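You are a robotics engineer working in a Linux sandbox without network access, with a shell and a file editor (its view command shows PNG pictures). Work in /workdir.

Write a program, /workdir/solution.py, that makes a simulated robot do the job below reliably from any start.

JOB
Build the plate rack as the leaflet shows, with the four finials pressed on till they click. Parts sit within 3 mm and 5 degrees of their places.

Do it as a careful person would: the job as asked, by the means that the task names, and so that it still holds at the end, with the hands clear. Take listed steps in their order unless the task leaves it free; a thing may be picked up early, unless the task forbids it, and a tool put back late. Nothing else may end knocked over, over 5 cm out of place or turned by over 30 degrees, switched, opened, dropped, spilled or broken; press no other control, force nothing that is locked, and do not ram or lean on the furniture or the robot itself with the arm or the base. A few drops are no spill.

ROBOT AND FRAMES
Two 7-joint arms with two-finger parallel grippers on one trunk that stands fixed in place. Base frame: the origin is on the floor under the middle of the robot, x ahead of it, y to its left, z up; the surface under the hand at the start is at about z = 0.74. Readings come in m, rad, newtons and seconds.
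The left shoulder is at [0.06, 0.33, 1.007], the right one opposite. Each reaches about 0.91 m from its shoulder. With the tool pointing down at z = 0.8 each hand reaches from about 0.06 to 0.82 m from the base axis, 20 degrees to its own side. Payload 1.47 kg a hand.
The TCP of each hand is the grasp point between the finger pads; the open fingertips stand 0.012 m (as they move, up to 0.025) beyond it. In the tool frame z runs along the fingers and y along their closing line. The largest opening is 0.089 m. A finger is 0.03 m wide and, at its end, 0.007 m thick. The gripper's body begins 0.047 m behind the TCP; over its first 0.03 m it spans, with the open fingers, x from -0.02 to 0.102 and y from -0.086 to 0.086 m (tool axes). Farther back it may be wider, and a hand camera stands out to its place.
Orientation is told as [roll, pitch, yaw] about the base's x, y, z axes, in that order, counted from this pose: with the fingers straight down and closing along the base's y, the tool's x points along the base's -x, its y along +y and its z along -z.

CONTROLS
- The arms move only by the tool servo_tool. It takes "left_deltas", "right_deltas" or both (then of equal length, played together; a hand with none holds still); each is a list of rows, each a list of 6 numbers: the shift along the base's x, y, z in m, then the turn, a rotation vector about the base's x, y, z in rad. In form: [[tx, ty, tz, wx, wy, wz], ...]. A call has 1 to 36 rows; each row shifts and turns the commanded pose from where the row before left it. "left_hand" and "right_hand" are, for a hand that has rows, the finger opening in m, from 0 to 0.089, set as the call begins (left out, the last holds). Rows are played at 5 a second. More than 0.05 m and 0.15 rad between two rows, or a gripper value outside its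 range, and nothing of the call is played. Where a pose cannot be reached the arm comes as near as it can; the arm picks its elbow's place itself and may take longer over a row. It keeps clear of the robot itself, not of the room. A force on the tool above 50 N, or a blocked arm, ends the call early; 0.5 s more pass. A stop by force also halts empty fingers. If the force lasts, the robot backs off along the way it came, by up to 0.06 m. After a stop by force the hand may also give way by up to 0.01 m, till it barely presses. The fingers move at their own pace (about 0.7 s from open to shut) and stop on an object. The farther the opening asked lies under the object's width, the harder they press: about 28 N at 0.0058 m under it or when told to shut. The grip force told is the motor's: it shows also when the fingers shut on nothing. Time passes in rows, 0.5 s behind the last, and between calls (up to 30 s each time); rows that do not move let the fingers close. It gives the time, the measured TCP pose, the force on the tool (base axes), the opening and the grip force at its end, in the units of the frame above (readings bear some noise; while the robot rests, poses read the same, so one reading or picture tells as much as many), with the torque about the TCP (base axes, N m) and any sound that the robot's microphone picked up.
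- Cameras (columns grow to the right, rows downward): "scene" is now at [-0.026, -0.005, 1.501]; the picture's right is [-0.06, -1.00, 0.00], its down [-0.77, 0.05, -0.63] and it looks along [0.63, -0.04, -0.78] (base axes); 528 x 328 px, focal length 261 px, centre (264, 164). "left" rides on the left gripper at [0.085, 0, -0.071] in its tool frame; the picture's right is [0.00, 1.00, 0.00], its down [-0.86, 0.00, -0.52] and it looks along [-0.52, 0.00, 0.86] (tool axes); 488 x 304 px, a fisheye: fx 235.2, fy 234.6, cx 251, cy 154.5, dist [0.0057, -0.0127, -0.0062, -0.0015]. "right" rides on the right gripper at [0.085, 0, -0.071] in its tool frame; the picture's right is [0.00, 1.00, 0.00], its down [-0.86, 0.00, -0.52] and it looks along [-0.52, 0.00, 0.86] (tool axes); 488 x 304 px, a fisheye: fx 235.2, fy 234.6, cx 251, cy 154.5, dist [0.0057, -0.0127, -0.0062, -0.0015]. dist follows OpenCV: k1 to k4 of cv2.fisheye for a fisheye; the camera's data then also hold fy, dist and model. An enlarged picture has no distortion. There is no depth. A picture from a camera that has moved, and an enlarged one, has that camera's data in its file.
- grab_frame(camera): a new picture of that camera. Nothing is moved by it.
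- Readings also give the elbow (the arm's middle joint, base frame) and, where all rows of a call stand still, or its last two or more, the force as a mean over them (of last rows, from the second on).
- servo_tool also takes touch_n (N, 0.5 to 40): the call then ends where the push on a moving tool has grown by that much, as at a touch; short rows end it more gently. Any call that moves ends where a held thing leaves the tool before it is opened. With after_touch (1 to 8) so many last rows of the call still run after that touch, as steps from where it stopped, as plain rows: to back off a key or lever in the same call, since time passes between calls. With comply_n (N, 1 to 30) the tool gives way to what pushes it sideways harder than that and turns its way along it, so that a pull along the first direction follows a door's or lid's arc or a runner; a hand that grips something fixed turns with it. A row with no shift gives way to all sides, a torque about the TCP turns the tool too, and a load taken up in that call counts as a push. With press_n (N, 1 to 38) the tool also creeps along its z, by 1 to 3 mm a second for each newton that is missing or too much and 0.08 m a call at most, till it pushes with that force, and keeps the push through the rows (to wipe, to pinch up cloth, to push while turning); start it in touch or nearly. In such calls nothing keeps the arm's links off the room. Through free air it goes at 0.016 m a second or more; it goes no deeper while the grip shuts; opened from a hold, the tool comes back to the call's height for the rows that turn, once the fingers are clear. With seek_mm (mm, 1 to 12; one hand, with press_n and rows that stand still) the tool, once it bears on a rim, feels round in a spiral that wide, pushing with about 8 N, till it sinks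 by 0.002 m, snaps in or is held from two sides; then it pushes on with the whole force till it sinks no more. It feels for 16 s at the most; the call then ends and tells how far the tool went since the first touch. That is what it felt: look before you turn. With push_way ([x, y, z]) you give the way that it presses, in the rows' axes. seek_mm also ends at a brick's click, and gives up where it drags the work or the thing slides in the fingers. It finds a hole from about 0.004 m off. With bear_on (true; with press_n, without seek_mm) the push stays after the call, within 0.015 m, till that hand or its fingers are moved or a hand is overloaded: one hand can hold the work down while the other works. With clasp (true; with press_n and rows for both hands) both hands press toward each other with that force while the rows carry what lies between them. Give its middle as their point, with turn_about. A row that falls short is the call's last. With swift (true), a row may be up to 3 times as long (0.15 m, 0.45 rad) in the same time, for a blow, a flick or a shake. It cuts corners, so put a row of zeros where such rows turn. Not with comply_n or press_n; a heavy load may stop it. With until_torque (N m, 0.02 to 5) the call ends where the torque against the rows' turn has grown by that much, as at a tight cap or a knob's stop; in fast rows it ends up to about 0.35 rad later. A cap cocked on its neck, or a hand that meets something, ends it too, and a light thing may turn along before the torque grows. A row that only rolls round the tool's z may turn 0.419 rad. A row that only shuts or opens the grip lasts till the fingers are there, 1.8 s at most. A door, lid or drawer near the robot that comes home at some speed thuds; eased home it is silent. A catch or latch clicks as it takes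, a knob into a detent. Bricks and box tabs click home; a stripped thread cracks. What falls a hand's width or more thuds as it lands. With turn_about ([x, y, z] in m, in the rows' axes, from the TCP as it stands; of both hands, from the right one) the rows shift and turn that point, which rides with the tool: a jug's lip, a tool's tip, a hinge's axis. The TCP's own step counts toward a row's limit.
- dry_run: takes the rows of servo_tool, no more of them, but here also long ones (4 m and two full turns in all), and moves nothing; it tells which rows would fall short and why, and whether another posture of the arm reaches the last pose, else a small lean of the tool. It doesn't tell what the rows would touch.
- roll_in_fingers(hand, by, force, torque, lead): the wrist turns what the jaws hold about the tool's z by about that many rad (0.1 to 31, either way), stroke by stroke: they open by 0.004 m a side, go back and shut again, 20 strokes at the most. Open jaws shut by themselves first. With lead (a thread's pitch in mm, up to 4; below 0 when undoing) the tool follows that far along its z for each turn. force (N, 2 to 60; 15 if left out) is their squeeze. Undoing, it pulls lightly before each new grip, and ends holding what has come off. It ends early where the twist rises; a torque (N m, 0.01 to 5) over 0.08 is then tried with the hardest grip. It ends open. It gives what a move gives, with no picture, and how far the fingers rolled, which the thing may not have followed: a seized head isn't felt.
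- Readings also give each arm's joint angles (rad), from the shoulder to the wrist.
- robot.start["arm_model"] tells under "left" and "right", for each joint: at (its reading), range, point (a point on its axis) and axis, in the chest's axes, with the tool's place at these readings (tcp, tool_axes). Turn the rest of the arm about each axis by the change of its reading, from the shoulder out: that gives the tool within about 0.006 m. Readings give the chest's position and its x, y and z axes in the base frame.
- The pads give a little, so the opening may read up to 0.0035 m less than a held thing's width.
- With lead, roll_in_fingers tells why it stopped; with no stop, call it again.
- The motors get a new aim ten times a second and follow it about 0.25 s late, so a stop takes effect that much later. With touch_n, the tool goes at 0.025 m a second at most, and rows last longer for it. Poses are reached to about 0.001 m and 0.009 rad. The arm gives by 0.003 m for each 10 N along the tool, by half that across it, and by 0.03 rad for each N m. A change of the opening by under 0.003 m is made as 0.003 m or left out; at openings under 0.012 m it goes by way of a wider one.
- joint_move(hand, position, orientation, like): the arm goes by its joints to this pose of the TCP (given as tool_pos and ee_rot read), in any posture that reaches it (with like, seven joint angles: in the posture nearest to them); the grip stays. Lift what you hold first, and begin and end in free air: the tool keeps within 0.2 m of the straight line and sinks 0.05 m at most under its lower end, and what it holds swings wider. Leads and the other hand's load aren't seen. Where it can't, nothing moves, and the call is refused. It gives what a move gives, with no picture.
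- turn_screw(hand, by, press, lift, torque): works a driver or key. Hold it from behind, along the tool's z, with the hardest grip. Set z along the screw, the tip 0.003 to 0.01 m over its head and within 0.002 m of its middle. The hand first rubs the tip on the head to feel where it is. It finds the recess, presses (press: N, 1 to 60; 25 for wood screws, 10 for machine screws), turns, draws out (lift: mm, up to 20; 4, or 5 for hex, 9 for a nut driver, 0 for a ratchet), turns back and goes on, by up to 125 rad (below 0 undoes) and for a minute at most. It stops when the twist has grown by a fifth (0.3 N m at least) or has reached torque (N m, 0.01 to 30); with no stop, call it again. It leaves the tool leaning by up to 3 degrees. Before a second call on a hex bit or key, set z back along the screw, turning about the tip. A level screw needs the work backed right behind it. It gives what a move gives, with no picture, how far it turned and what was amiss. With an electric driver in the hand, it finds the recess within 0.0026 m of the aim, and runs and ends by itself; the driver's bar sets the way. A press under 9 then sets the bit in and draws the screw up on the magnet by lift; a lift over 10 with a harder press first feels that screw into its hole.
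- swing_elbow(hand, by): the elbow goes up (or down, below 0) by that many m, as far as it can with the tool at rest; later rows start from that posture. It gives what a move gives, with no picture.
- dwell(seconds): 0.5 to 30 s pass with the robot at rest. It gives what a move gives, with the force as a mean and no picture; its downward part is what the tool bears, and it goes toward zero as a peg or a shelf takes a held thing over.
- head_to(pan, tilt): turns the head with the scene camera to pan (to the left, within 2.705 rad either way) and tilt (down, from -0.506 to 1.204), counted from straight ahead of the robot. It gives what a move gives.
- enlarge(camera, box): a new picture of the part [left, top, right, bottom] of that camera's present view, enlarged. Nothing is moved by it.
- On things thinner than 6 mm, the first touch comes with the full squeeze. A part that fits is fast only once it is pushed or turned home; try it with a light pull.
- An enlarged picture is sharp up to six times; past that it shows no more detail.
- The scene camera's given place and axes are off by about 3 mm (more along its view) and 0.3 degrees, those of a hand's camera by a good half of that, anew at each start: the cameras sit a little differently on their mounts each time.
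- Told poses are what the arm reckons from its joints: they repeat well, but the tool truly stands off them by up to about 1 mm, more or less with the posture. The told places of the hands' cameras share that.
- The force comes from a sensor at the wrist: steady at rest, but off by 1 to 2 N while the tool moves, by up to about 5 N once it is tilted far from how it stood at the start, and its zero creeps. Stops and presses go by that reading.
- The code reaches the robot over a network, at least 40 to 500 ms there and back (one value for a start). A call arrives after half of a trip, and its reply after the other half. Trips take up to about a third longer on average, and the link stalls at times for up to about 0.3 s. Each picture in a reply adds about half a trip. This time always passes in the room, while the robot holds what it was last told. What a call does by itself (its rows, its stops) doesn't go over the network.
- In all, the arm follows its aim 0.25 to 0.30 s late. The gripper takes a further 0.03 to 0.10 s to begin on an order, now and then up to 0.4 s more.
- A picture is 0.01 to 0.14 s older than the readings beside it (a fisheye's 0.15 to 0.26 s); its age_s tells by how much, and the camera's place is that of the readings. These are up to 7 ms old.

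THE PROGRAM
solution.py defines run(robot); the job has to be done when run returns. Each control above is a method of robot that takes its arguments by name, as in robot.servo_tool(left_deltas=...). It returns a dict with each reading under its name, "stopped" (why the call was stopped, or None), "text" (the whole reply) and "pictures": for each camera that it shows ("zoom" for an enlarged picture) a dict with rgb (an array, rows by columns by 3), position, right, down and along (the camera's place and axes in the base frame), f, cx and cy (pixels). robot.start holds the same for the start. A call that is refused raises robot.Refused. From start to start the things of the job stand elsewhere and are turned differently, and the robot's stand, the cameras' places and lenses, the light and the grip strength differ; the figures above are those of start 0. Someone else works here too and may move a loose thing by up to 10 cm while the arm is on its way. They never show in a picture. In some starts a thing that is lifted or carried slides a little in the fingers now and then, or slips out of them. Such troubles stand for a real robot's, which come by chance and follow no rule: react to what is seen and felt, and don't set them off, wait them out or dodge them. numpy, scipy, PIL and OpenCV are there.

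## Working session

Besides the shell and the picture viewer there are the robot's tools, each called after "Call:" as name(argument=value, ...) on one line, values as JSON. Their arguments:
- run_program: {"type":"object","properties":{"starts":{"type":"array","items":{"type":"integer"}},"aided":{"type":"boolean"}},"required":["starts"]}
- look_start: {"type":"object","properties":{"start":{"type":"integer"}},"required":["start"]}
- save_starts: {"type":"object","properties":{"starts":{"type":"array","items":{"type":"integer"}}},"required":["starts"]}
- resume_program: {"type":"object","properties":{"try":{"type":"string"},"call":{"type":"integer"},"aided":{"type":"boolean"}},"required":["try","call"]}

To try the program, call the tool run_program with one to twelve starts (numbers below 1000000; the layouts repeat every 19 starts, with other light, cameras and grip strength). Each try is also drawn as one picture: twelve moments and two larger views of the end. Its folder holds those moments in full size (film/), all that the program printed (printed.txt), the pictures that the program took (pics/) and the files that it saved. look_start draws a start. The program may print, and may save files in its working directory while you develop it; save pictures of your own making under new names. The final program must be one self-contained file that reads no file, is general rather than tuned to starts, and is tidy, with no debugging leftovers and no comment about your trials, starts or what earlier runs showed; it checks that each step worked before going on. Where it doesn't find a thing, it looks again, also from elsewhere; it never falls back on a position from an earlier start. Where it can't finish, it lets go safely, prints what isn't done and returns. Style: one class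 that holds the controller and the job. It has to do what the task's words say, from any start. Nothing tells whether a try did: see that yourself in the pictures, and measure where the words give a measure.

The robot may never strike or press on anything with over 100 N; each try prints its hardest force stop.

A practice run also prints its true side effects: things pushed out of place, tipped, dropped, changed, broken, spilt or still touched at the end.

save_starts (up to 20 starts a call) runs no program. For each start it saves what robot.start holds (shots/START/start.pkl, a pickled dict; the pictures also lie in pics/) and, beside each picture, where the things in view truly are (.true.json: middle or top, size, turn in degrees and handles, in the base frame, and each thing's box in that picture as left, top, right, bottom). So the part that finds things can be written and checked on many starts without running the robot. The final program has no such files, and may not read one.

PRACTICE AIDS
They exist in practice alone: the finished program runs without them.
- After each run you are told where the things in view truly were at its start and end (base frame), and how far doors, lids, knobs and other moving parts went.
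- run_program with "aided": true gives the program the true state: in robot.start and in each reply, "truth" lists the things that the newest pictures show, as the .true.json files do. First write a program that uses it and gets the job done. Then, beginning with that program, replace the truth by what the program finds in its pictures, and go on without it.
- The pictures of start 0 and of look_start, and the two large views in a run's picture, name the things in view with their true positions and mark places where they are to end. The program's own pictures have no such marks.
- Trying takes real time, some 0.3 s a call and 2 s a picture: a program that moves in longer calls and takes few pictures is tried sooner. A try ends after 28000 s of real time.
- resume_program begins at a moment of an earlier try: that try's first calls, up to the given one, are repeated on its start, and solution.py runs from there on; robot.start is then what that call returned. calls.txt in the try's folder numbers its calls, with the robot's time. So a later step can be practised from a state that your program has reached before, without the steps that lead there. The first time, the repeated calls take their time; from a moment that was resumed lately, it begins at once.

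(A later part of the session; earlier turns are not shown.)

```bash
cd /workdir && cat src/d_stray.py src/e_plan.py
```

```text
    # ------------------------------------------------------------------ finding parts that fell

    def expected(self, view):
        """What the model puts at each pixel: its depth, and the name of its colour."""
        size = np.array(view.rgb.shape[1::-1])
        pixels = np.stack(np.meshgrid(*map(np.arange, size)), -1)
        far = apply(view.pose, 2 * np.dstack([(pixels - view.centre) / view.f, np.ones(size[::-1])]))
        share, colour = np.zeros(size[::-1]), np.full(size[::-1], 'table', 'U6')
        bodies = [(solid, 'hand') for solid in view.screens]
        bodies += [(solid, COLOUR[thing.kind]) for thing in self.things
                   for solid in solids(thing.kind, thing.pose)]
        for solid, name in bodies:
            grow = {'hand': 0.003, 'paper': 0.02}.get(name, 0.001)
            ends = project(view, corners((solid[0], solid[1] + grow, False)))[0]
            ends = np.clip(ends, 0, size).astype(int)
            box = np.s_[ends[:, 1].min():ends[:, 1].max() + 2, ends[:, 0].min():ends[:, 0].max() + 2]
            nearness = crossing(far[box], view.pose[:3, 3], solid, grow)
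            colour[box][nearness > share[box]] = name
            share[box] = np.maximum(share[box], nearness)
        return 2 * (1 - share) * ~np.isin(colour, ('hand', 'paper')), colour

    def clues(self, view, kind):
        """The view with only those edges and colours that speak for an unknown part of a kind."""
        depth, colour = self.expected(view)
        edge = self.edge_points(view, self.things)
        along = edge.normals[:, ::-1] * (1, -1) * 16 * edge.unit[:, None]
        unknown = np.ones(depth.shape, np.uint8)
        cv2.polylines(unknown, np.stack([edge.pixels - along / 2, edge.pixels + along / 2], 1).astype(np.int32),
                      False, 0, 5)
        masks, own = self.colours(view.rgb, view.camera), COLOUR[kind]
        other = masks['table'] | masks['orange' if own == 'wood' else 'wood']
        hue = np.where(masks[own], np.where(colour == own, 0.2, 1.0), -1.0 * other)
        self.edge_maps(view, 1)
        return SimpleNamespace(pose=view.pose, f=view.f, centre=view.centre, depth=depth,
                               hue=blur(hue, 2), maps={0: view.maps[0] * unknown * (depth > 0)})

    @staticmethod
    def pixels_of(clue, points):
        """The rows and columns of points in a view, and which of them nothing hides."""
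        pixels, depth = project(clue, points)
        inside = np.clip(pixels + 0.5, 0, np.array(clue.depth.shape[::-1]) - 1)
        at = inside[..., 1].astype(int), inside[..., 0].astype(int)
        return at, (inside == pixels + 0.5).all(-1) & (depth < clue.depth[at] + 0.004)

    def likeness(self, clues, kind, middles, axes, blurred):
        """How well sticks with these middles and axes (length, width, thickness) suit the clues."""
        if kind in BOARDS:
            half = np.array(BOARDS[kind][0]) / 2
            along = np.linspace(-0.95, 0.95, 12) * half[0]
        else:
            along = np.linspace(-0.9, 0.9, 10) * middle_of(kind)[2]
            radius = np.interp(along + middle_of(kind)[2], *TURNED[kind].T[::-1])
        line = middles[:, None] + along[:, None] * axes[:, None, 0]
        height = line[..., 2] - self.table
        score = 40 * np.minimum(height.min(1) - 0.004, 0) - 2 * height.mean(1)
        for clue in clues:
            side = np.cross(axes[:, 0], middles - clue.pose[:3, 3])
            side /= length(side)[:, None]
            if kind in BOARDS:
                radius = (abs(np.einsum('nij,nj->ni', axes, side)) @ half)[:, None]
            normal = project(clue, middles + 0.001 * side)[0] - project(clue, middles)[0]
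            direction = np.round(np.arctan2(normal[:, 1], normal[:, 0]) * 12 / np.pi).astype(int) % 12
            scale = clue.f / length(middles[0] - clue.pose[:3, 3])
            maps = self.edge_maps(clue, int(2 ** np.clip(np.round(np.log2(blurred * scale)), 0, 4)))
            edges = []
            for sign in (1, -1):
                at, shown = self.pixels_of(clue, line + sign * radius[..., None] * side[:, None])
                edges.append(maps[(direction[:, None], *at)] * shown)
            at, shown = self.pixels_of(clue, line)
            merit = np.minimum(*edges) + np.mean(edges, 0) + clue.hue[at] - 0.5
            score += (merit * shown).mean(1) / len(clues)
        return score

    def stray_poses(self, views, kind, spot, radius):
        """The likeliest poses of an unknown part of a kind that lies or stands near a spot."""
        clues = [self.clues(view, kind) for view in views]
        points = self.random.uniform((-radius, -radius, 0.003), (radius, radius, 0.18), (300000, 3))
        points += (*spot[:2], self.table)
        points = points[points[:, 0] > self.table_edge - 0.02]
        promise = np.zeros(len(points))
        for clue in clues:
            at, shown = self.pixels_of(clue, points)
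            promise += shown * (clue.hue + 2 * blur(clue.maps[0].max(0), 5) - 0.5)[at]
        seeds = np.repeat(points[np.argsort(-promise)[:3000]], 20, 0)
        lying = self.random.normal(size=seeds.shape)
        lying[:, 2] *= self.random.random(len(seeds)) ** 2
        ways = np.where(self.random.random((len(seeds), 1)) < 0.1, UP, lying / length(lying)[:, None])
        reach = BOARDS[kind][0][0] / 2 if kind in BOARDS else middle_of(kind)[2]
        tries = np.c_[seeds + reach * ways * self.random.uniform(-1, 1, (len(seeds), 1)), ways,
                      self.random.normal(size=seeds.shape) * 0.3 + UP]
        for blurred, keep in ((0.007, 600), (0.005, 300), (0.004, 150), (0.003, 80), (0.002, 40), (0.001, 40)):
            ways = tries[:, 3:6] / length(tries[:, 3:6])[:, None]
            across = np.cross(tries[:, 6:], ways)
            across /= length(across)[:, None]
            axes = np.stack([ways, across, np.cross(ways, across)], 1)
            score = self.likeness(clues, kind, tries[:, :3], axes, blurred)
            order = np.argsort(-score)
            places = np.unique(np.round(tries[order, :3] / (3 * blurred)), axis=0, return_index=True)[1]
            best = order[np.sort(places)[:keep]]
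            found = [(tries[k, :3], axes[k]) for k in best if score[k] > 0.1]
            parents = np.repeat(np.c_[tries[best, :3], ways[best], axes[best, 2]], 12000 // keep, 0)
            noise = self.random.normal(size=parents.shape) * np.repeat((0.6, 0.7 / reach, 100), 3)
            noise[:, :3] += 2 * self.random.normal(size=(len(noise), 1)) * parents[:, 3:6]
            tries = parents + blurred * noise * self.random.random((len(noise), 1))
        return found

    def find_stray(self, views, kind, spot, radius, need):
        """An unknown part of a kind that at least two of the views show, or None."""
        tried, found, known = [], [], self.things
        for middle, axes in self.stray_poses(views, kind, spot, radius):
            if len(tried) == 3 or any(length(middle - other) < 0.02 for other in tried):
                continue
            tried.append(middle)
            if kind in BOARDS:
                turns = [axes.T @ turn([roll, 0, 0]) for roll in (0, -0.6, 0.6, np.pi / 2)]
                sigma = (0.006, 0.003, 0.003, 0.15, 0.02, 0.02)
            elif kind == 'finial':
                turns = [np.eye(3)] + [turn(yaw * UP) @ turn([0, np.pi / 2, 0])
                                       for yaw in np.arange(8) * np.pi / 4]
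                sigma = (0.002, 0.002, 0.002, 0.15, 0.15, FIXED)
            else:
                turns = [axes[[1, 2, 0]].T @ turn([flip, 0, 0]) for flip in (0, np.pi)]
                sigma = (0.002, 0.002, 0.005, 0.03, 0.03, FIXED)
            guesses = [[thing_at(kind, pose(middle, axes) @ pose(-middle_of(kind)))] for axes in turns]
            found.append(self.adopt(views, guesses, sigma, need, pose(middle_of(kind))))
            self.things = known
        found = [group for group in found if group and group.support >= 2
                 and lowest(kind, group.things[0].pose) > self.table - 0.008]
        return max(found, key=lambda group: group.quality).things[0] if found else None

    def settle(self, part):
        """Corrects the pose of a part that was found, by what it must be resting on."""
        kind = part.kind
        if part.pose[2, 2] < 0 and kind in REVERSIBLE:
            part.pose = part.pose @ flip_of(kind)
        if kind == 'finial' and lean_of(part.pose) < 0.6:
            part.pose = pose(centre_of(part) - middle_of(kind))
        if lowest(kind, part.pose) < self.table + 0.004:
            part.pose = raised(part.pose, self.table - lowest(kind, part.pose))
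        for slot in self.open_slots(kind):
            place = self.base.pose @ pose(slot)
            off = apply(inverse(place), centre_of(part)) - middle_of(kind)
            depth = 0.002 if kind in BOARDS else ENTRY[kind] - 0.003
            askew = kind in BOARDS and abs(wrap(yaw_of(part.pose) - yaw_of(place), np.pi)) > 0.03
            if length(off[:2]) < 0.004 and -0.005 < off[2] < depth and lean_of(part.pose) < 0.08 and not askew:
                part.pose, part.state, part.slot = raised(place, off[2]), 'started', slot

    def scout(self, spot, radius):
        """Views of the ground round a spot: one by the head, and two from hands."""
        points = corners((pose(spot), np.array([radius, radius, 0.02]), True))
        self.use(None)
        views = [self.look('scene', points)]
        hands = sorted(SIDE, key=lambda hand: -length(spot - SHOULDER[hand]))
        for off, hand in itertools.product((0, 0.9, -0.9), hands):
            tools = (self.vantage(hand, spot, off, np.arange(0.1, 1.2, 0.1), away + radius / 2)
                     for away in (0.2, 0.28, 0.36))
            tool = next((tool for tool in tools if tool is not None), None)
            if tool is not None and len(views) < 3:
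                self.use(hand)
                self.travel(hand, tool, grip=0.089)
                views.append(self.look(hand, points))
        return views

    def likely_spots(self, kind):
        """Where a part was last seen, stray patches of its colour, hidden places, then everywhere."""
        top = self.top
        spots = [self.last_seen[kind][:3, 3]] if kind in self.last_seen else []
        spots += [blob.mean(0) for blob in self.blobs(top, getattr(top, COLOUR[kind]), 0.0001, 0.02)][:3]
        spots += [self.along_sight(top, thing.pose[:3, 3] + 0.1 * UP, self.table)
                  for thing in self.all_of('holder', 'base')]
        spots += [(x, y) for x in (self.table_edge + 0.13, self.table_edge + 0.42) for y in (0, 0.34, -0.34)]
        spots = np.array([(*spot[:2], self.table + 0.02) for spot in spots])
        return [spot for k, spot in enumerate(spots) if (length(spots[:k] - spot) > 0.07).all()]

    def hunt(self, kind):
        """Searches the table for a missing part, and measures it from close by."""
        for spot in self.likely_spots(kind):
            part = self.find_stray(self.scout(spot, 0.2), kind, spot, 0.25, 0.55)
            if part is not None:
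                spot, radius = centre_of(part), 0.17 if kind in BOARDS else 0.04 + middle_of(kind)[2]
                part = self.find_stray(self.scout(spot, radius), kind, spot, radius, 0.65)
            if part is not None:
                self.things.append(part)
                self.settle(part)
                return
        raise RuntimeError(f'a {kind} is nowhere to be seen')

    def take_stock(self):
        for kind, slots in SLOTS.items():
            while len(self.all_of(kind)) < len(slots):
                self.hunt(kind)

    # ------------------------------------------------------------------ planning

    def hand_skin(self, opening):
        """Points on the hand in the tool's frame, and the room that each should be given."""
        key = round(opening, 3)
        if key not in self.skins:
            patches = [skin(solid, step) for solid, step in zip(
                hand_solids(np.eye(4), key), (0.006, 0.006, 0.01, 0.01, 0.013, 0.013, 0.02))]
            room = [np.full(len(patch), 0.005 * (k > 3)) for k, patch in enumerate(patches)]
            self.skins[key] = np.concatenate(patches), np.concatenate(room)
        return self.skins[key]

    def gap(self, points, room=0.0, skip=()):
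        """The least distance from these points to any known thing, up to 0.06."""
        least = 0.06
        low, high = points.min(0) - least, points.max(0) + least
        for thing in self.things:
            if not any(thing is other for other in skip):
                for solid in solids(thing.kind, thing.pose):
                    extent = abs(solid[0][:3, :3]) @ solid[1]
                    if ((solid[0][:3, 3] + extent > low) & (solid[0][:3, 3] - extent < high)).all():
                        least = min(least, (distance(points, solid) - room).min())
        return least

    def clearance(self, tool, opening, skip=()):
        """The hand's distance from the things on the table; below zero if it meets the table."""
        points, room = self.hand_skin(opening)
        points = apply(tool, points)
        above = (points[:, 2] - room).min() - self.table + 0.001
        return above if above < 0 else self.gap(points, room, skip)

    @staticmethod
    def part_skin(kind, frame):
        return np.concatenate([skin(solid, 0.01) for solid in solids(kind, frame)])

    @staticmethod
    def drawn_in(hand, tool):
        """The pose, brought toward the shoulder until the arm reaches it."""
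        tool = tool.copy()
        while stretch(hand, tool) > 0.638:
            away = tool[:3, 3] - SHOULDER[hand]
            tool[:3, 3] -= 0.005 * away / length(away)
        return tool

    def travel(self, hand, goal, grip=None):
        """Takes the hand to a pose, by the lowest way over everything in between."""
        start, opening = self.aim[hand], self.opening(hand) if grip is None else grip
        load = self.held if self.held is not None and self.held.hand == hand else None
        carried = self.part_skin(load.kind, load.grip) if load else None

        def room(tool):
            least = self.clearance(tool, opening, [load])
            if load is None:
                return least
            points = apply(tool, carried)
            return min(least, self.gap(points, skip=[load]), points[:, 2].min() - self.table)

        def is_clear(tool):
            need = [at_end + 0.5 * length(tool[:2, 3] - end[:2, 3])
                    + 0.05 * abs(heading_of(tool) - heading_of(end)) for end, at_end in ends]
            return room(tool) > min(0.02, *need) - 0.001

        ends = [(end, room(end)) for end in (start, goal)]
        for level in min(start[2, 3], goal[2, 3]) + np.arange(0, 0.36, 0.015):
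            way = [start, *(self.drawn_in(hand, raised(end, level - end[2, 3]))
                            for end in (start, goal) if level > end[2, 3]), goal]
            if all(is_clear(tool) for a, b in zip(way, way[1:]) for tool in between(a, b, 0.015)):
                return self.glide(hand, *way[1:], grip=grip)
        raise RuntimeError(f'there is no free way for the {hand} hand')

    def stance(self, hand, part, frame, grip, lift, taking=False):
        """The best way to stand the hand on a part at that pose: (cost, tool, opening) or None."""
        options, best = [], None
        for twin in twins(part.kind, frame, bearing(hand, frame)):
            tool = twin @ grip.pose
            poses = tool, raised(tool, lift)
            if all(reachable(hand, p) for p in poses):
                off = abs(heading_of(tool) - bearing(hand, tool))
                strain = max(0.0, *(abs(stretch(hand, p) - 0.45) - 0.155 for p in poses))
                options.append((0.25 * off * (part.kind in TURNED) + 0.3 * max(0.0, off - 1.3)
                                + 8 * strain + abs(tool[2, 1]), tool))
        gaps = (0.01, 0.006, 0.003) if taking else (0.004,)
        for (cost, tool), gap in itertools.product(sorted(options, key=lambda o: o[0]), gaps):
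            cost, opening = cost + 40 * (gaps[0] - gap), grip.width + 2 * gap
            if best and cost >= best[0]:
                continue
            free = self.clearance(tool, opening, [part])
            cost += 120 * max(0.0, 0.005 - free)
            if free > 0.0005 and not (best and cost >= best[0]) and not (taking and any(
                    self.clearance(raised(tool, h), opening) < 0 for h in (0.003, 0.02, 0.05))):
                best = (cost, tool, opening)
        return best

    def any_take(self, part):
        """The handiest way to take a part, wherever it is to go: (cost, tool, opening) or None."""
        takes = (self.stance(hand, part, self.levelled(part), grip, 0.05, taking=True)
                 for grip in sorted(grips(part.kind), key=lambda grip: grip.cost) for hand in SIDE)
        return next(filter(None, takes), None)

    def plan(self, part, goal, aside=False):
        """Chooses a hand and a grip that bring a part to its place in the rack, or to one aside."""
        best, source = None, self.levelled(part)
        low = 0.019 if part.kind == 'dowel' and not aside else 0.005
        high = 0.012 + (0.03 if aside else ENTRY[part.kind])
        ways = [(grip.cost + 0.05 * (hand != self.working) + self.unrest * self.random.random(), hand, grip)
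                for grip in grips(part.kind) for hand in SIDE if grip.usual or aside or off_kilter(part)]
        for cost, hand, grip in sorted(ways, key=lambda way: way[0]):
            if best and cost >= best.cost:
                break
            take = self.stance(hand, part, source, grip, 0.05, taking=True)
            if take is None or (best and cost + take[0] >= best.cost):
                continue
            give = self.stance(hand, part, raised(goal, low), grip, high - low)
            if give and not (best and cost + take[0] + give[0] >= best.cost):
                best = SimpleNamespace(cost=cost + take[0] + give[0], hand=hand, opening=take[2],
                                       width=grip.width, take=inverse(source) @ take[1],
                                       hold=inverse(give[1]) @ raised(goal, low))
        return best

    def levelled(self, part):
        """A part's pose for gripping: a bar as the jaws will square it, resting as low as it does."""
        if part.kind not in BOARDS:
            return part.pose
        roll = roll_of(part.pose)
        rest = np.sign(roll) * np.pi / 2 * off_kilter(part)
        frame = part.pose @ about_middle(part.kind, turn([rest - roll, 0, 0]))
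        return raised(frame, max(lowest(part.kind, part.pose), self.table) - lowest(part.kind, frame))

    def bare_around(self, frame):
        """How far from a place the table was seen to be bare."""
        row, column = np.round((frame[:2, 3] - (MAP_X[0], MAP_Y[0])) / CELL).astype(int)
        return self.bare[row, column]

    @staticmethod
    def postures(part):
        """Lists of the ways in which a part may be left on the table, the most useful first."""
        if part.kind in BOARDS:
            # A bar on its edge is let go past its tipping point, so that it falls flat.
            roll = turn([0.9 * off_kilter(part), 0, 0])
            return [[turn(yaw * UP) @ roll for yaw in np.arange(4 if off_kilter(part) else 2) * np.pi / 2]]
        lying = [turn(yaw * UP) @ turn([0, np.pi / 2, 0]) for yaw in np.arange(-2, 6) * np.pi / 4]
        return [[np.eye(3)], lying] if off_kilter(part) else [[np.eye(3)]]

    def free_spots(self, part, shun=None):
        """Poses on bare table for a part, near ones first, and well away from a shunned point."""
        kind, start = part.kind, centre_of(part)[:2]

        def is_free(spot, margin):
            points = self.part_skin(kind, spot)
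            return (points[:, 0].min() > self.table_edge + 0.02 and self.gap(points, skip=[part]) > margin
                    and not self.in_the_way(part, spot, 0.05))

        places = [np.array([x, y, 0]) for x in np.arange(self.table_edge + 0.06, 0.7, 0.03)
                  for y in np.arange(-0.57, 0.58, 0.03)]
        places = [place for place in places if self.bare_around(pose(place)) > 0.03
                  and (shun is None or length((place - shun)[:2]) > 0.18)]
        for margin, postures in itertools.product((0.045, 0.025), self.postures(part)):
            spots = [pose(place, axes) @ pose(-middle_of(kind)) for place in places for axes in postures]
            spots.sort(key=lambda spot: length(apply(spot, middle_of(kind))[:2] - start)
                       + 0.1 * (kind in BOARDS) * abs(wrap(yaw_of(spot) - yaw_of(part.pose), np.pi)))
            spots = (raised(spot, self.table - lowest(kind, spot)) for spot in spots)
            free = (spot for spot in spots if is_free(spot, margin))
            yield from itertools.islice(free, 20)
            yield from itertools.islice(free, 0, 600, 23)

    def sweep(self, site):
        """The base's poses on its way to a site."""
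        shift = site[:3, 3] - self.base.pose[:3, 3]
        return [pose(share * shift) @ self.base.pose
                for share in np.linspace(0, 1, 2 + int(length(shift) / 0.02))]

    def in_the_way(self, thing, frame, margin, site=None):
        """Whether the base would come too near to a thing at that pose on its way to the site."""
        points = self.part_skin(thing.kind, frame)
        gaps = [distance(points, solids('base', step)[0]).min()
                for step in self.sweep(self.site if site is None else site)]
        return (min(gaps) < min(margin, gaps[0] - 0.002)
                or (thing.state == 'loose' and gaps[-1] < margin))

    def usable(self, part, frame):
        """Whether a part at that pose could be stood up, or taken to its slots once the rack stands."""
        known, was = self.things, part.pose
        part.pose = frame
        if off_kilter(part):
            plan = self.plan(part, pose((*frame[:2, 3], self.table)), aside=True)
            part.pose = was
            return plan is not None and plan.cost < 2.2
        earlier = list(SLOTS)[:list(SLOTS).index(part.kind)]
        self.things = [thing for thing in known if thing.kind not in ('base', *earlier)]
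        self.things += [thing_at(kind, self.site @ pose(slot)) for kind in earlier for slot in SLOTS[kind]]
        self.things.append(thing_at('base', self.site))
        plans = [self.plan(part, self.site @ pose(slot)) for slot in self.open_slots(part.kind)]
        self.things, part.pose = known, was
        good = sum(plan is not None and plan.cost < 1.6 + self.unrest for plan in plans)
        return good >= min(2, len(plans))

    def drag_way(self, part):
        """A hand, its pose on top of a part, and a stroke that brings the part to where it can be taken."""
        points, was = self.part_skin(part.kind, part.pose), part.pose
        axis = was[:3, 0 if part.kind in BOARDS else 2]
        tight = min(self.gap(points, skip=[part]), 0.0) - 0.002
        options = []
        for reach, angle in itertools.product((0.04, 0.08, 0.14), np.arange(16) * np.pi / 8):
            stroke = reach * turn(angle * UP)[:, 0]
            # What rolls under the fingers goes half as far as they do.
            rolled = (stroke - axis * (stroke @ axis)) * (part.kind in TURNED)
            gaps = [self.gap(points + share * (stroke - rolled / 2), skip=[part]) for share in spread(0, 1.1, 0.2)]
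            if length(rolled) < 0.045 and min(gaps) > tight and (points + stroke)[:, 0].min() > self.table_edge:
                options.append((0.2 * reach - gaps[-1] + 0.02 * self.unrest * self.random.random(),
                                angle, stroke, rolled))
        for _, angle, stroke, rolled in sorted(options, key=lambda option: option[0])[:20]:
            part.pose = pose(stroke - rolled / 2) @ was
            takeable, part.pose = self.any_take(part), was
            for tilt, along, swing, hand in itertools.product(
                    (0, 0.3, 0.6), (0, -0.25, 0.25, -0.45, 0.45), (0, np.pi, np.pi / 2, -np.pi / 2), SIDE if takeable else ()):
                spot = centre_of(part) + along * np.ptp(points @ axis) * axis
                spot[2] = points[length(points[:, :2] - spot[:2]) < 0.016, 2].max()
                axes = tool_axes(wrap(angle + swing), tilt)
                for lead in (-rolled / 4, 0.004 * stroke / length(stroke)):
                    tool = pose(spot + lead - axes @ (-0.015 * (tilt > 0), 0, fingertip(0)), axes)
                    path = [raised(tool, 0.02)] + [pose(share * stroke) @ tool for share in np.linspace(0, 1, 5)]
                    if all(reachable(hand, step) and self.clearance(step, 0.0, [part]) > 0.001 for step in path):
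                        return hand, tool, stroke
        return None

    def tow_pose(self, shift):
        """A hand, and the pose that dips its fingers' corners into two holes of the base."""
        for tilt, row in itertools.product((0.6, 0.5, 0.75), sorted(ROWS, reverse=True)):
            spot = apply(self.base.pose, (0, row, 0.015))
            heading = wrap(yaw_of(self.base.pose) - np.pi / 2, np.pi)
            axes, ahead = tool_axes(heading, tilt), np.array([np.cos(heading), np.sin(heading), 0])
            corner = spot - 0.007 / np.tan(2 * tilt) * ahead
            tool = pose(corner - axes @ (-0.015, 0, fingertip(TOW_OPENING)), axes)
            path = [raised(tool, 0.05)] + [pose(share * shift) @ tool for share in np.linspace(0, 1, 5)]
            for hand in sorted(SIDE, key=lambda hand: abs(stretch(hand, tool) - 0.55)):
                if all(reachable(hand, step) and stretch(hand, step) > 0.26
                       and self.clearance(step, TOW_OPENING, self.all_of('base', 'finial')) > 0.004
                       for step in path):
                    return hand, tool
        return None

    def choose_site(self):
        """The nearest place for the base at which the hands reach the whole rack with ease."""
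        def strain(site):
            ends = apply(site, SLOTS['post'])[:, :2]
            reach = {hand: length(ends - SHOULDER[hand][:2]) for hand in SIDE}
            middles = apply(site, [(-0.05, y, 0) for y in ROWS])[:, :2]
            over = [reach['left'].max() - 0.765, np.minimum(*reach.values()).max() - 0.68,
                    length(middles - SHOULDER['right'][:2]).max() - 0.675]
            shift = length(site[:2, 3] - self.base.pose[:2, 3])
            return shift + 0.08 * (shift > 0) + 5 * np.maximum(over, 0).sum()

        steps = 0.015 * np.arange(-20, 21)
        sites = sorted((pose((x, y, 0)) @ self.base.pose for x in steps for y in steps), key=strain)
        best = (np.inf, self.base.pose)
        for site in sites:
            cost, shift = strain(site), site[:3, 3] - self.base.pose[:3, 3]
            if cost > best[0]:
                break
            if shift.any() and corners(solids('base', site)[0])[:, 0].min() < self.table_edge + 0.03:
                continue
            for thing in self.things:
                if thing.state in ('fixed', 'loose') and cost < best[0]:
                    price = {'finial': 0.04, 'rail': 0.15, 'strip': 0.15}.get(thing.kind, 2.0)
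                    cost += price if self.in_the_way(thing, thing.pose, 0.018, site) else 0
                    if thing.kind in ('rail', 'strip'):
                        near = distance(self.part_skin(thing.kind, thing.pose), solids('base', site)[0])
                        cost += 2 * max(0.0, 0.065 - np.median(near))
            if cost < best[0] and (not shift.any() or self.tow_pose(shift)):
                best = (cost, site)
        return best[1]
```

```bash
cd /workdir && sed -n 1,260p src/f_job.py
```

```text
    # ------------------------------------------------------------------ getting ready

    def vantage(self, hand, point, off, tilts, away=0.28):
        """A tool pose from which the hand's camera looks at a point, or None."""
        for tilt in tilts:
            tool = pose((0, 0, 0), tool_axes(bearing(hand, pose(point)) + off, tilt))
            eye = tool @ self.eye[hand]
            tool[:3, 3] = point - away * eye[:3, 2] - eye[:3, 3]
            if reachable(hand, tool) and self.clearance(tool, 0.089) > 0.025:
                return tool
        return None

    def calibrate(self):
        """Measures how the three cameras sit, from views of the base out of several directions."""
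        base = self.base
        views = [self.look_at('scene', [base])]
        found = self.group([base], (0.004, 0.004, FIXED, FIXED, FIXED, 0.02))
        matches = self.fit(views, [found])
        for hand in ('right', 'left'):
            for offs in ((-1.0, -0.7, -0.4), (0.0,), (1.0, 0.7, 0.4)):
                tools = (self.vantage(hand, apply(base.pose, 0.022 * UP), off, np.arange(0.1, 1.2, 0.1))
                         for off in offs)
                tool = next((tool for tool in tools if tool is not None), None)
                if tool is None:
                    continue
                self.use(hand)
                self.travel(hand, tool, grip=0.089)
                view = self.look_at(hand, [base])
                found = self.group([base], (0.005, 0.005, 0.003, 0.005, 0.005, 0.01))
                seen = self.fit([view], [found])
                if found.quality < 0.6 or length(base.pose[:3, 3] - found.start[:3, 3]) > 0.015:
                    base.pose = found.start
                    raise RuntimeError('the base is not where it was seen')
                self.learn_colours(view)
                matches += seen
        base.pose = upright((*base.pose[:2, 3], TABLE), yaw_of(base.pose))
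        found = self.group([base], (0.02, 0.02, 0.002, FIXED, FIXED, 0.05))
        mounts = dict(self.mount)
        for match in matches:
            match.group, match.trust = found, match.trust * (abs(match.miss) < 1.2) * 0.02
            match.view.pose = match.view.told @ twist(mounts[match.view.camera])
        for _ in range(4):
            self.adjust(matches, [found], mounts, MOUNT_DOUBT, np.inf)
        self.mount = mounts
        self.things = [base]
        self.table = base.pose[2, 3]

    def learn_colours(self, view):
        """Notes how the table and the base's wood look to a hand's camera."""
        tints = self.tints(view.rgb)
        spots = [(x, y, 0.022) for x in PITCHES for y in (-0.02, 0, 0.02)]
        wood = np.median(sample(tints, project(view, apply(self.base.pose, [spots]))[0])[0], 0)
        lit = tints[tints[..., 2] > wood[2] - 1.0]
        table = np.median(lit[lit[:, 0] < np.percentile(lit[:, 0], 15) + 0.03], 0)
        self.palette.setdefault(view.camera, [table, wood[0] - table[0]])

    def make_room(self):
        """Slides the base to where both hands reach it, after clearing its way."""
        self.take_stock()
        self.site = self.choose_site()
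        for part in self.all_of(*SLOTS, state='loose'):
            if self.in_the_way(part, part.pose, 0.018) or (
                    part.kind == 'finial' and not self.usable(part, part.pose)):
                self.shift_aside(part)
        shift = self.site[:3, 3] - self.base.pose[:3, 3]
        if length(shift) > 0.005:
            self.slide_base(shift)
        if length(self.site[:2, 3] - self.base.pose[:2, 3]) > 0.025:
            raise RuntimeError('the base did not slide to its site')
        self.site = self.base.pose

    def slide_base(self, shift):
        """Hooks the fingertips into the base's holes and tows it along the table."""
        stand, was = self.tow_pose(shift), self.base.pose
        if stand is None:
            raise RuntimeError('no hand gets at the base')
        hand, hooked = stand
        self.use(hand)
        self.travel(hand, raised(hooked, 0.05), grip=TOW_OPENING)
        views = [self.look_at(camera, [self.base], 0.02) for camera in (hand, 'scene')]
        if not self.refit(views, self.rack_group(0.004)):
            raise RuntimeError('the base is not where it was seen')
        hooked = self.base.pose @ inverse(was) @ hooked
        self.glide(hand, raised(hooked, 0.02), pace=0.012)
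        if self.feel(hand, (raised(hooked, -0.004), 0.002), force=3.0) > 0.0075:
            raise RuntimeError('the fingers missed the holes of the base')
        self.move(hand, (raised(self.aim[hand], -0.001), 0.002))
        start = self.aim[hand]
        goal = pose(shift * (1 + 0.003 / length(shift))) @ start
        for _ in range(3):
            if self.feel(hand, (goal, 0.005), force=14.0) < 0.008:
                break
        moved = (self.tool(hand)[:3, 3] - start[:3, 3]) * (1, 1, 0)
        self.shift_group(self.rack_group(), np.r_[self.base.pose[:3, :3].T @ moved, 0, 0, 0])
        self.ease(hand)
        self.move(hand, (raised(self.aim[hand], 0.012), 0.004))
        self.glide(hand, self.drawn_in(hand, raised(self.aim[hand], 0.05)), pace=0.012)
        views = [self.look_at(camera, [self.base], 0.02) for camera in (hand, 'scene')]
        if not self.refit(views, self.rack_group(0.006)):
            raise RuntimeError('the base did not follow the fingers')

    # ------------------------------------------------------------------ handling parts

    def pick(self, part, goal, plan, aside=False):
        """Checks a part from close by, takes it and lifts it."""
        for _ in range(3):
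            hand, planned = plan.hand, self.levelled(part) @ plan.take
            self.use(hand)
            self.travel(hand, raised(planned, 0.05), grip=plan.opening)
            self.check_part(hand, part)
            take = self.levelled(part) @ plan.take
            if (length(untwist(inverse(planned) @ take) * (1, 1, 1, .1, .1, .1)) < 0.006
                    and self.clearance(take, plan.opening, [part]) > 0):
                break
            plan = self.plan(part, goal, aside)
            if plan is None:
                raise RuntimeError(f'a {part.kind} cannot be taken where it lies')
        else:
            raise RuntimeError(f'a {part.kind} does not hold still')
        self.move(hand, (raised(take, 0.04), 0.01))
        if self.feel(hand, (raised(take, 0.006), 0.005), (take, 0.002), force=3.5) > 0.003:
            raise RuntimeError(f'the fingers met something on their way to a {part.kind}')
        if self.now['stopped']:
            self.move(hand, (raised(self.aim[hand], 0.0015), 0.002))
        self.set_grip(hand, 0.0)
        if abs(self.opening(hand) - plan.width) > 0.005:
            self.set_grip(hand, plan.opening)
            self.forget(part)
            raise RuntimeError(f'the fingers did not close on a {part.kind}')
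        # Of the part's equivalent frames, the model keeps the one that is to meet the goal.
        part.pose, part.hand, part.width = take @ plan.hold, hand, plan.width
        self.held, part.state, part.grip = part, 'held', self.centred(part, hand)
        self.glide(hand, raised(self.aim[hand], 0.035), pace=0.012)

    def check_part(self, hand, part):
        """Measures a loose part from above."""
        views = [self.look_at(hand, [part], 0.03)]
        if part.kind in BOARDS or off_kilter(part):
            views.append(self.look_at('scene', [part], 0.03))
        if not self.refit(views, self.loose_group(part)):
            self.forget(part)
            raise RuntimeError(f'a {part.kind} is not where it was seen')

    def centred(self, part, hand):
        """A part's pose in the tool's frame once the jaws have closed on it."""
        grip = inverse(self.tool(hand)) @ part.pose
        axis = grip[:3, 0 if part.kind in BOARDS else 2]
        square = Rotation.align_vectors([axis * (1, 0, 1)], [axis])[0].as_matrix()
        pads = pose(fingertip(part.width) * UP)
        grip = pads @ pose(rotation=square) @ inverse(pads) @ grip
        return pose((0, -solids(part.kind, grip)[0][0][1, 3], 0)) @ grip

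    def set_down(self, spot):
        """Leaves the held part on the table and takes the hand off it."""
        part = self.held
        hand, down = part.hand, spot @ inverse(part.grip)
        self.travel(hand, raised(down, 0.025))
        self.feel(hand, (raised(down, 0.008), 0.005), (raised(down, -0.006), 0.002), force=2.5)
        self.let_go(hand, part.width + 0.01)
        part.pose = spot
        part.pose = self.levelled(part)
        back = self.aim[hand] @ pose(-0.025 * UP)
        self.glide(hand, back, self.drawn_in(hand, raised(back, 0.03)), pace=0.012)
        self.check_part(hand, part)

    def shift_aside(self, part, shun=None):
        """Moves a part to a free place from which it can be used. Returns if there was a way."""
        if self.any_take(part):
            for spot in self.free_spots(part, shun):
                plan = self.plan(part, spot, aside=True)
                if plan and self.usable(part, spot):
                    self.pick(part, spot, plan, aside=True)
                    self.set_down(spot)
                    return True
        return False

    def put_away(self):
        """Leaves the held part on the nearest free place that its grip allows."""
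        part = self.held
        grip = SimpleNamespace(pose=inverse(part.grip), width=part.width)
        for spot in self.free_spots(part):
            give = self.stance(part.hand, part, raised(spot, 0.005), grip, 0.03)
            if give:
                part.grip = inverse(give[1]) @ raised(spot, 0.005)
                return self.set_down(spot)
        raise RuntimeError(f'there is no free place for the {part.kind}')

    def dig_out(self, part):
        """Frees a part that no hand can take: moves a loose thing from beside it, or drags it out."""
        known = self.things
        others = [thing for thing in known if thing.state in ('loose', 'stored') and thing is not part]
        self.things = [thing for thing in known if not any(thing is other for other in others)]
        take = self.any_take(part)
        self.things = known

        def clear(points, margin):
            gaps = [min(distance(points, solid).min() for solid in solids(other.kind, other.pose))
                    for other in others]
            return any(gaps[k] < margin and self.shift_aside(others[k], centre_of(part))
                       for k in np.argsort(gaps)[:4])

        if take and clear(np.concatenate([apply(raised(take[1], h), self.hand_skin(take[2])[0])
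                                          for h in (0, 0.03)]), 0.01):
            return
        if not self.drag(part) and not clear(self.part_skin(part.kind, part.pose), 0.07):
            raise RuntimeError(f'no hand gets at a {part.kind}')

    def drag(self, part):
        """Draws a part into the open under the shut fingers. Returns if there was a way."""
        way = self.drag_way(part)
        if way:
            hand, tool, stroke = way
            self.use(hand)
            self.travel(hand, raised(tool, 0.015), grip=0.0)
            self.feel(hand, (raised(tool, -0.008), 0.002), force=5.0)
            self.feel(hand, (pose(stroke) @ self.aim[hand], 0.005), force=12.0)
            part.pose = pose(stroke) @ part.pose
            self.forget(part)
            self.glide(hand, self.drawn_in(hand, raised(self.aim[hand], 0.06)), pace=0.012)
        return way is not None

    def measure_hold(self):
        """Fits the held part and the rack in the same pictures."""
        part, hand = self.held, self.held.hand
        if part.kind in BOARDS:
            close = self.look_at(hand, [part])
        else:
            close = self.look(hand, corners((part.pose, np.array([0.06, 0.06, 0.001]), True)))
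        views = [close, self.look_at('scene', self.rack() + [part], 0.0)]
        pads = self.tool(hand) @ pose((fingertip(part.width) - 0.005) * UP)
        for slide, swing, doubt in ((0.0015, 0.025, 0.0015), (0.006, 0.15, 0.006)):
            poses = [(thing, thing.pose) for thing in self.things]
            groups = [self.rack_group(doubt),
                      self.group([part], (slide, 0.0004, slide, 0.004, swing, 0.004), pads)]
            self.fit(views, groups)
            if all(group.quality > 0.5 or group.count < 12 for group in groups):
                part.grip = inverse(self.tool(hand)) @ part.pose
                return
            for thing, frame in poses:
                thing.pose = frame
        raise RuntimeError(f'the {part.kind} in the hand and the rack cannot be made out')

    def align(self, slot):
        """Holds the part just over its slot. Returns the tool pose that seats it."""
        part, hand = self.held, self.held.hand
        above = ENTRY[part.kind] + 0.009
        self.travel(hand, raised(self.base.pose @ pose(slot) @ inverse(part.grip), above + 0.005))
        for _ in range(5):
            self.measure_hold()
            seated = self.base.pose @ pose(slot) @ inverse(part.grip)
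            off = untwist(inverse(self.tool(hand)) @ raised(seated, self.tool(hand)[2, 3] - seated[2, 3]))
            if not reachable(hand, raised(seated, above)):
                raise RuntimeError(f'the {part.kind} sits too far askew in the hand')
            if length(off[:3]) > 0.008 or length(off[3:]) > 0.06:
                self.travel(hand, raised(seated, above + 0.005))
                continue
            self.glide(hand, raised(seated, above), pace=0.01)
            if length(off[:3]) < 0.004 and length(off[3:]) < 0.03:
                foot = self.base.pose @ pose(slot)
```

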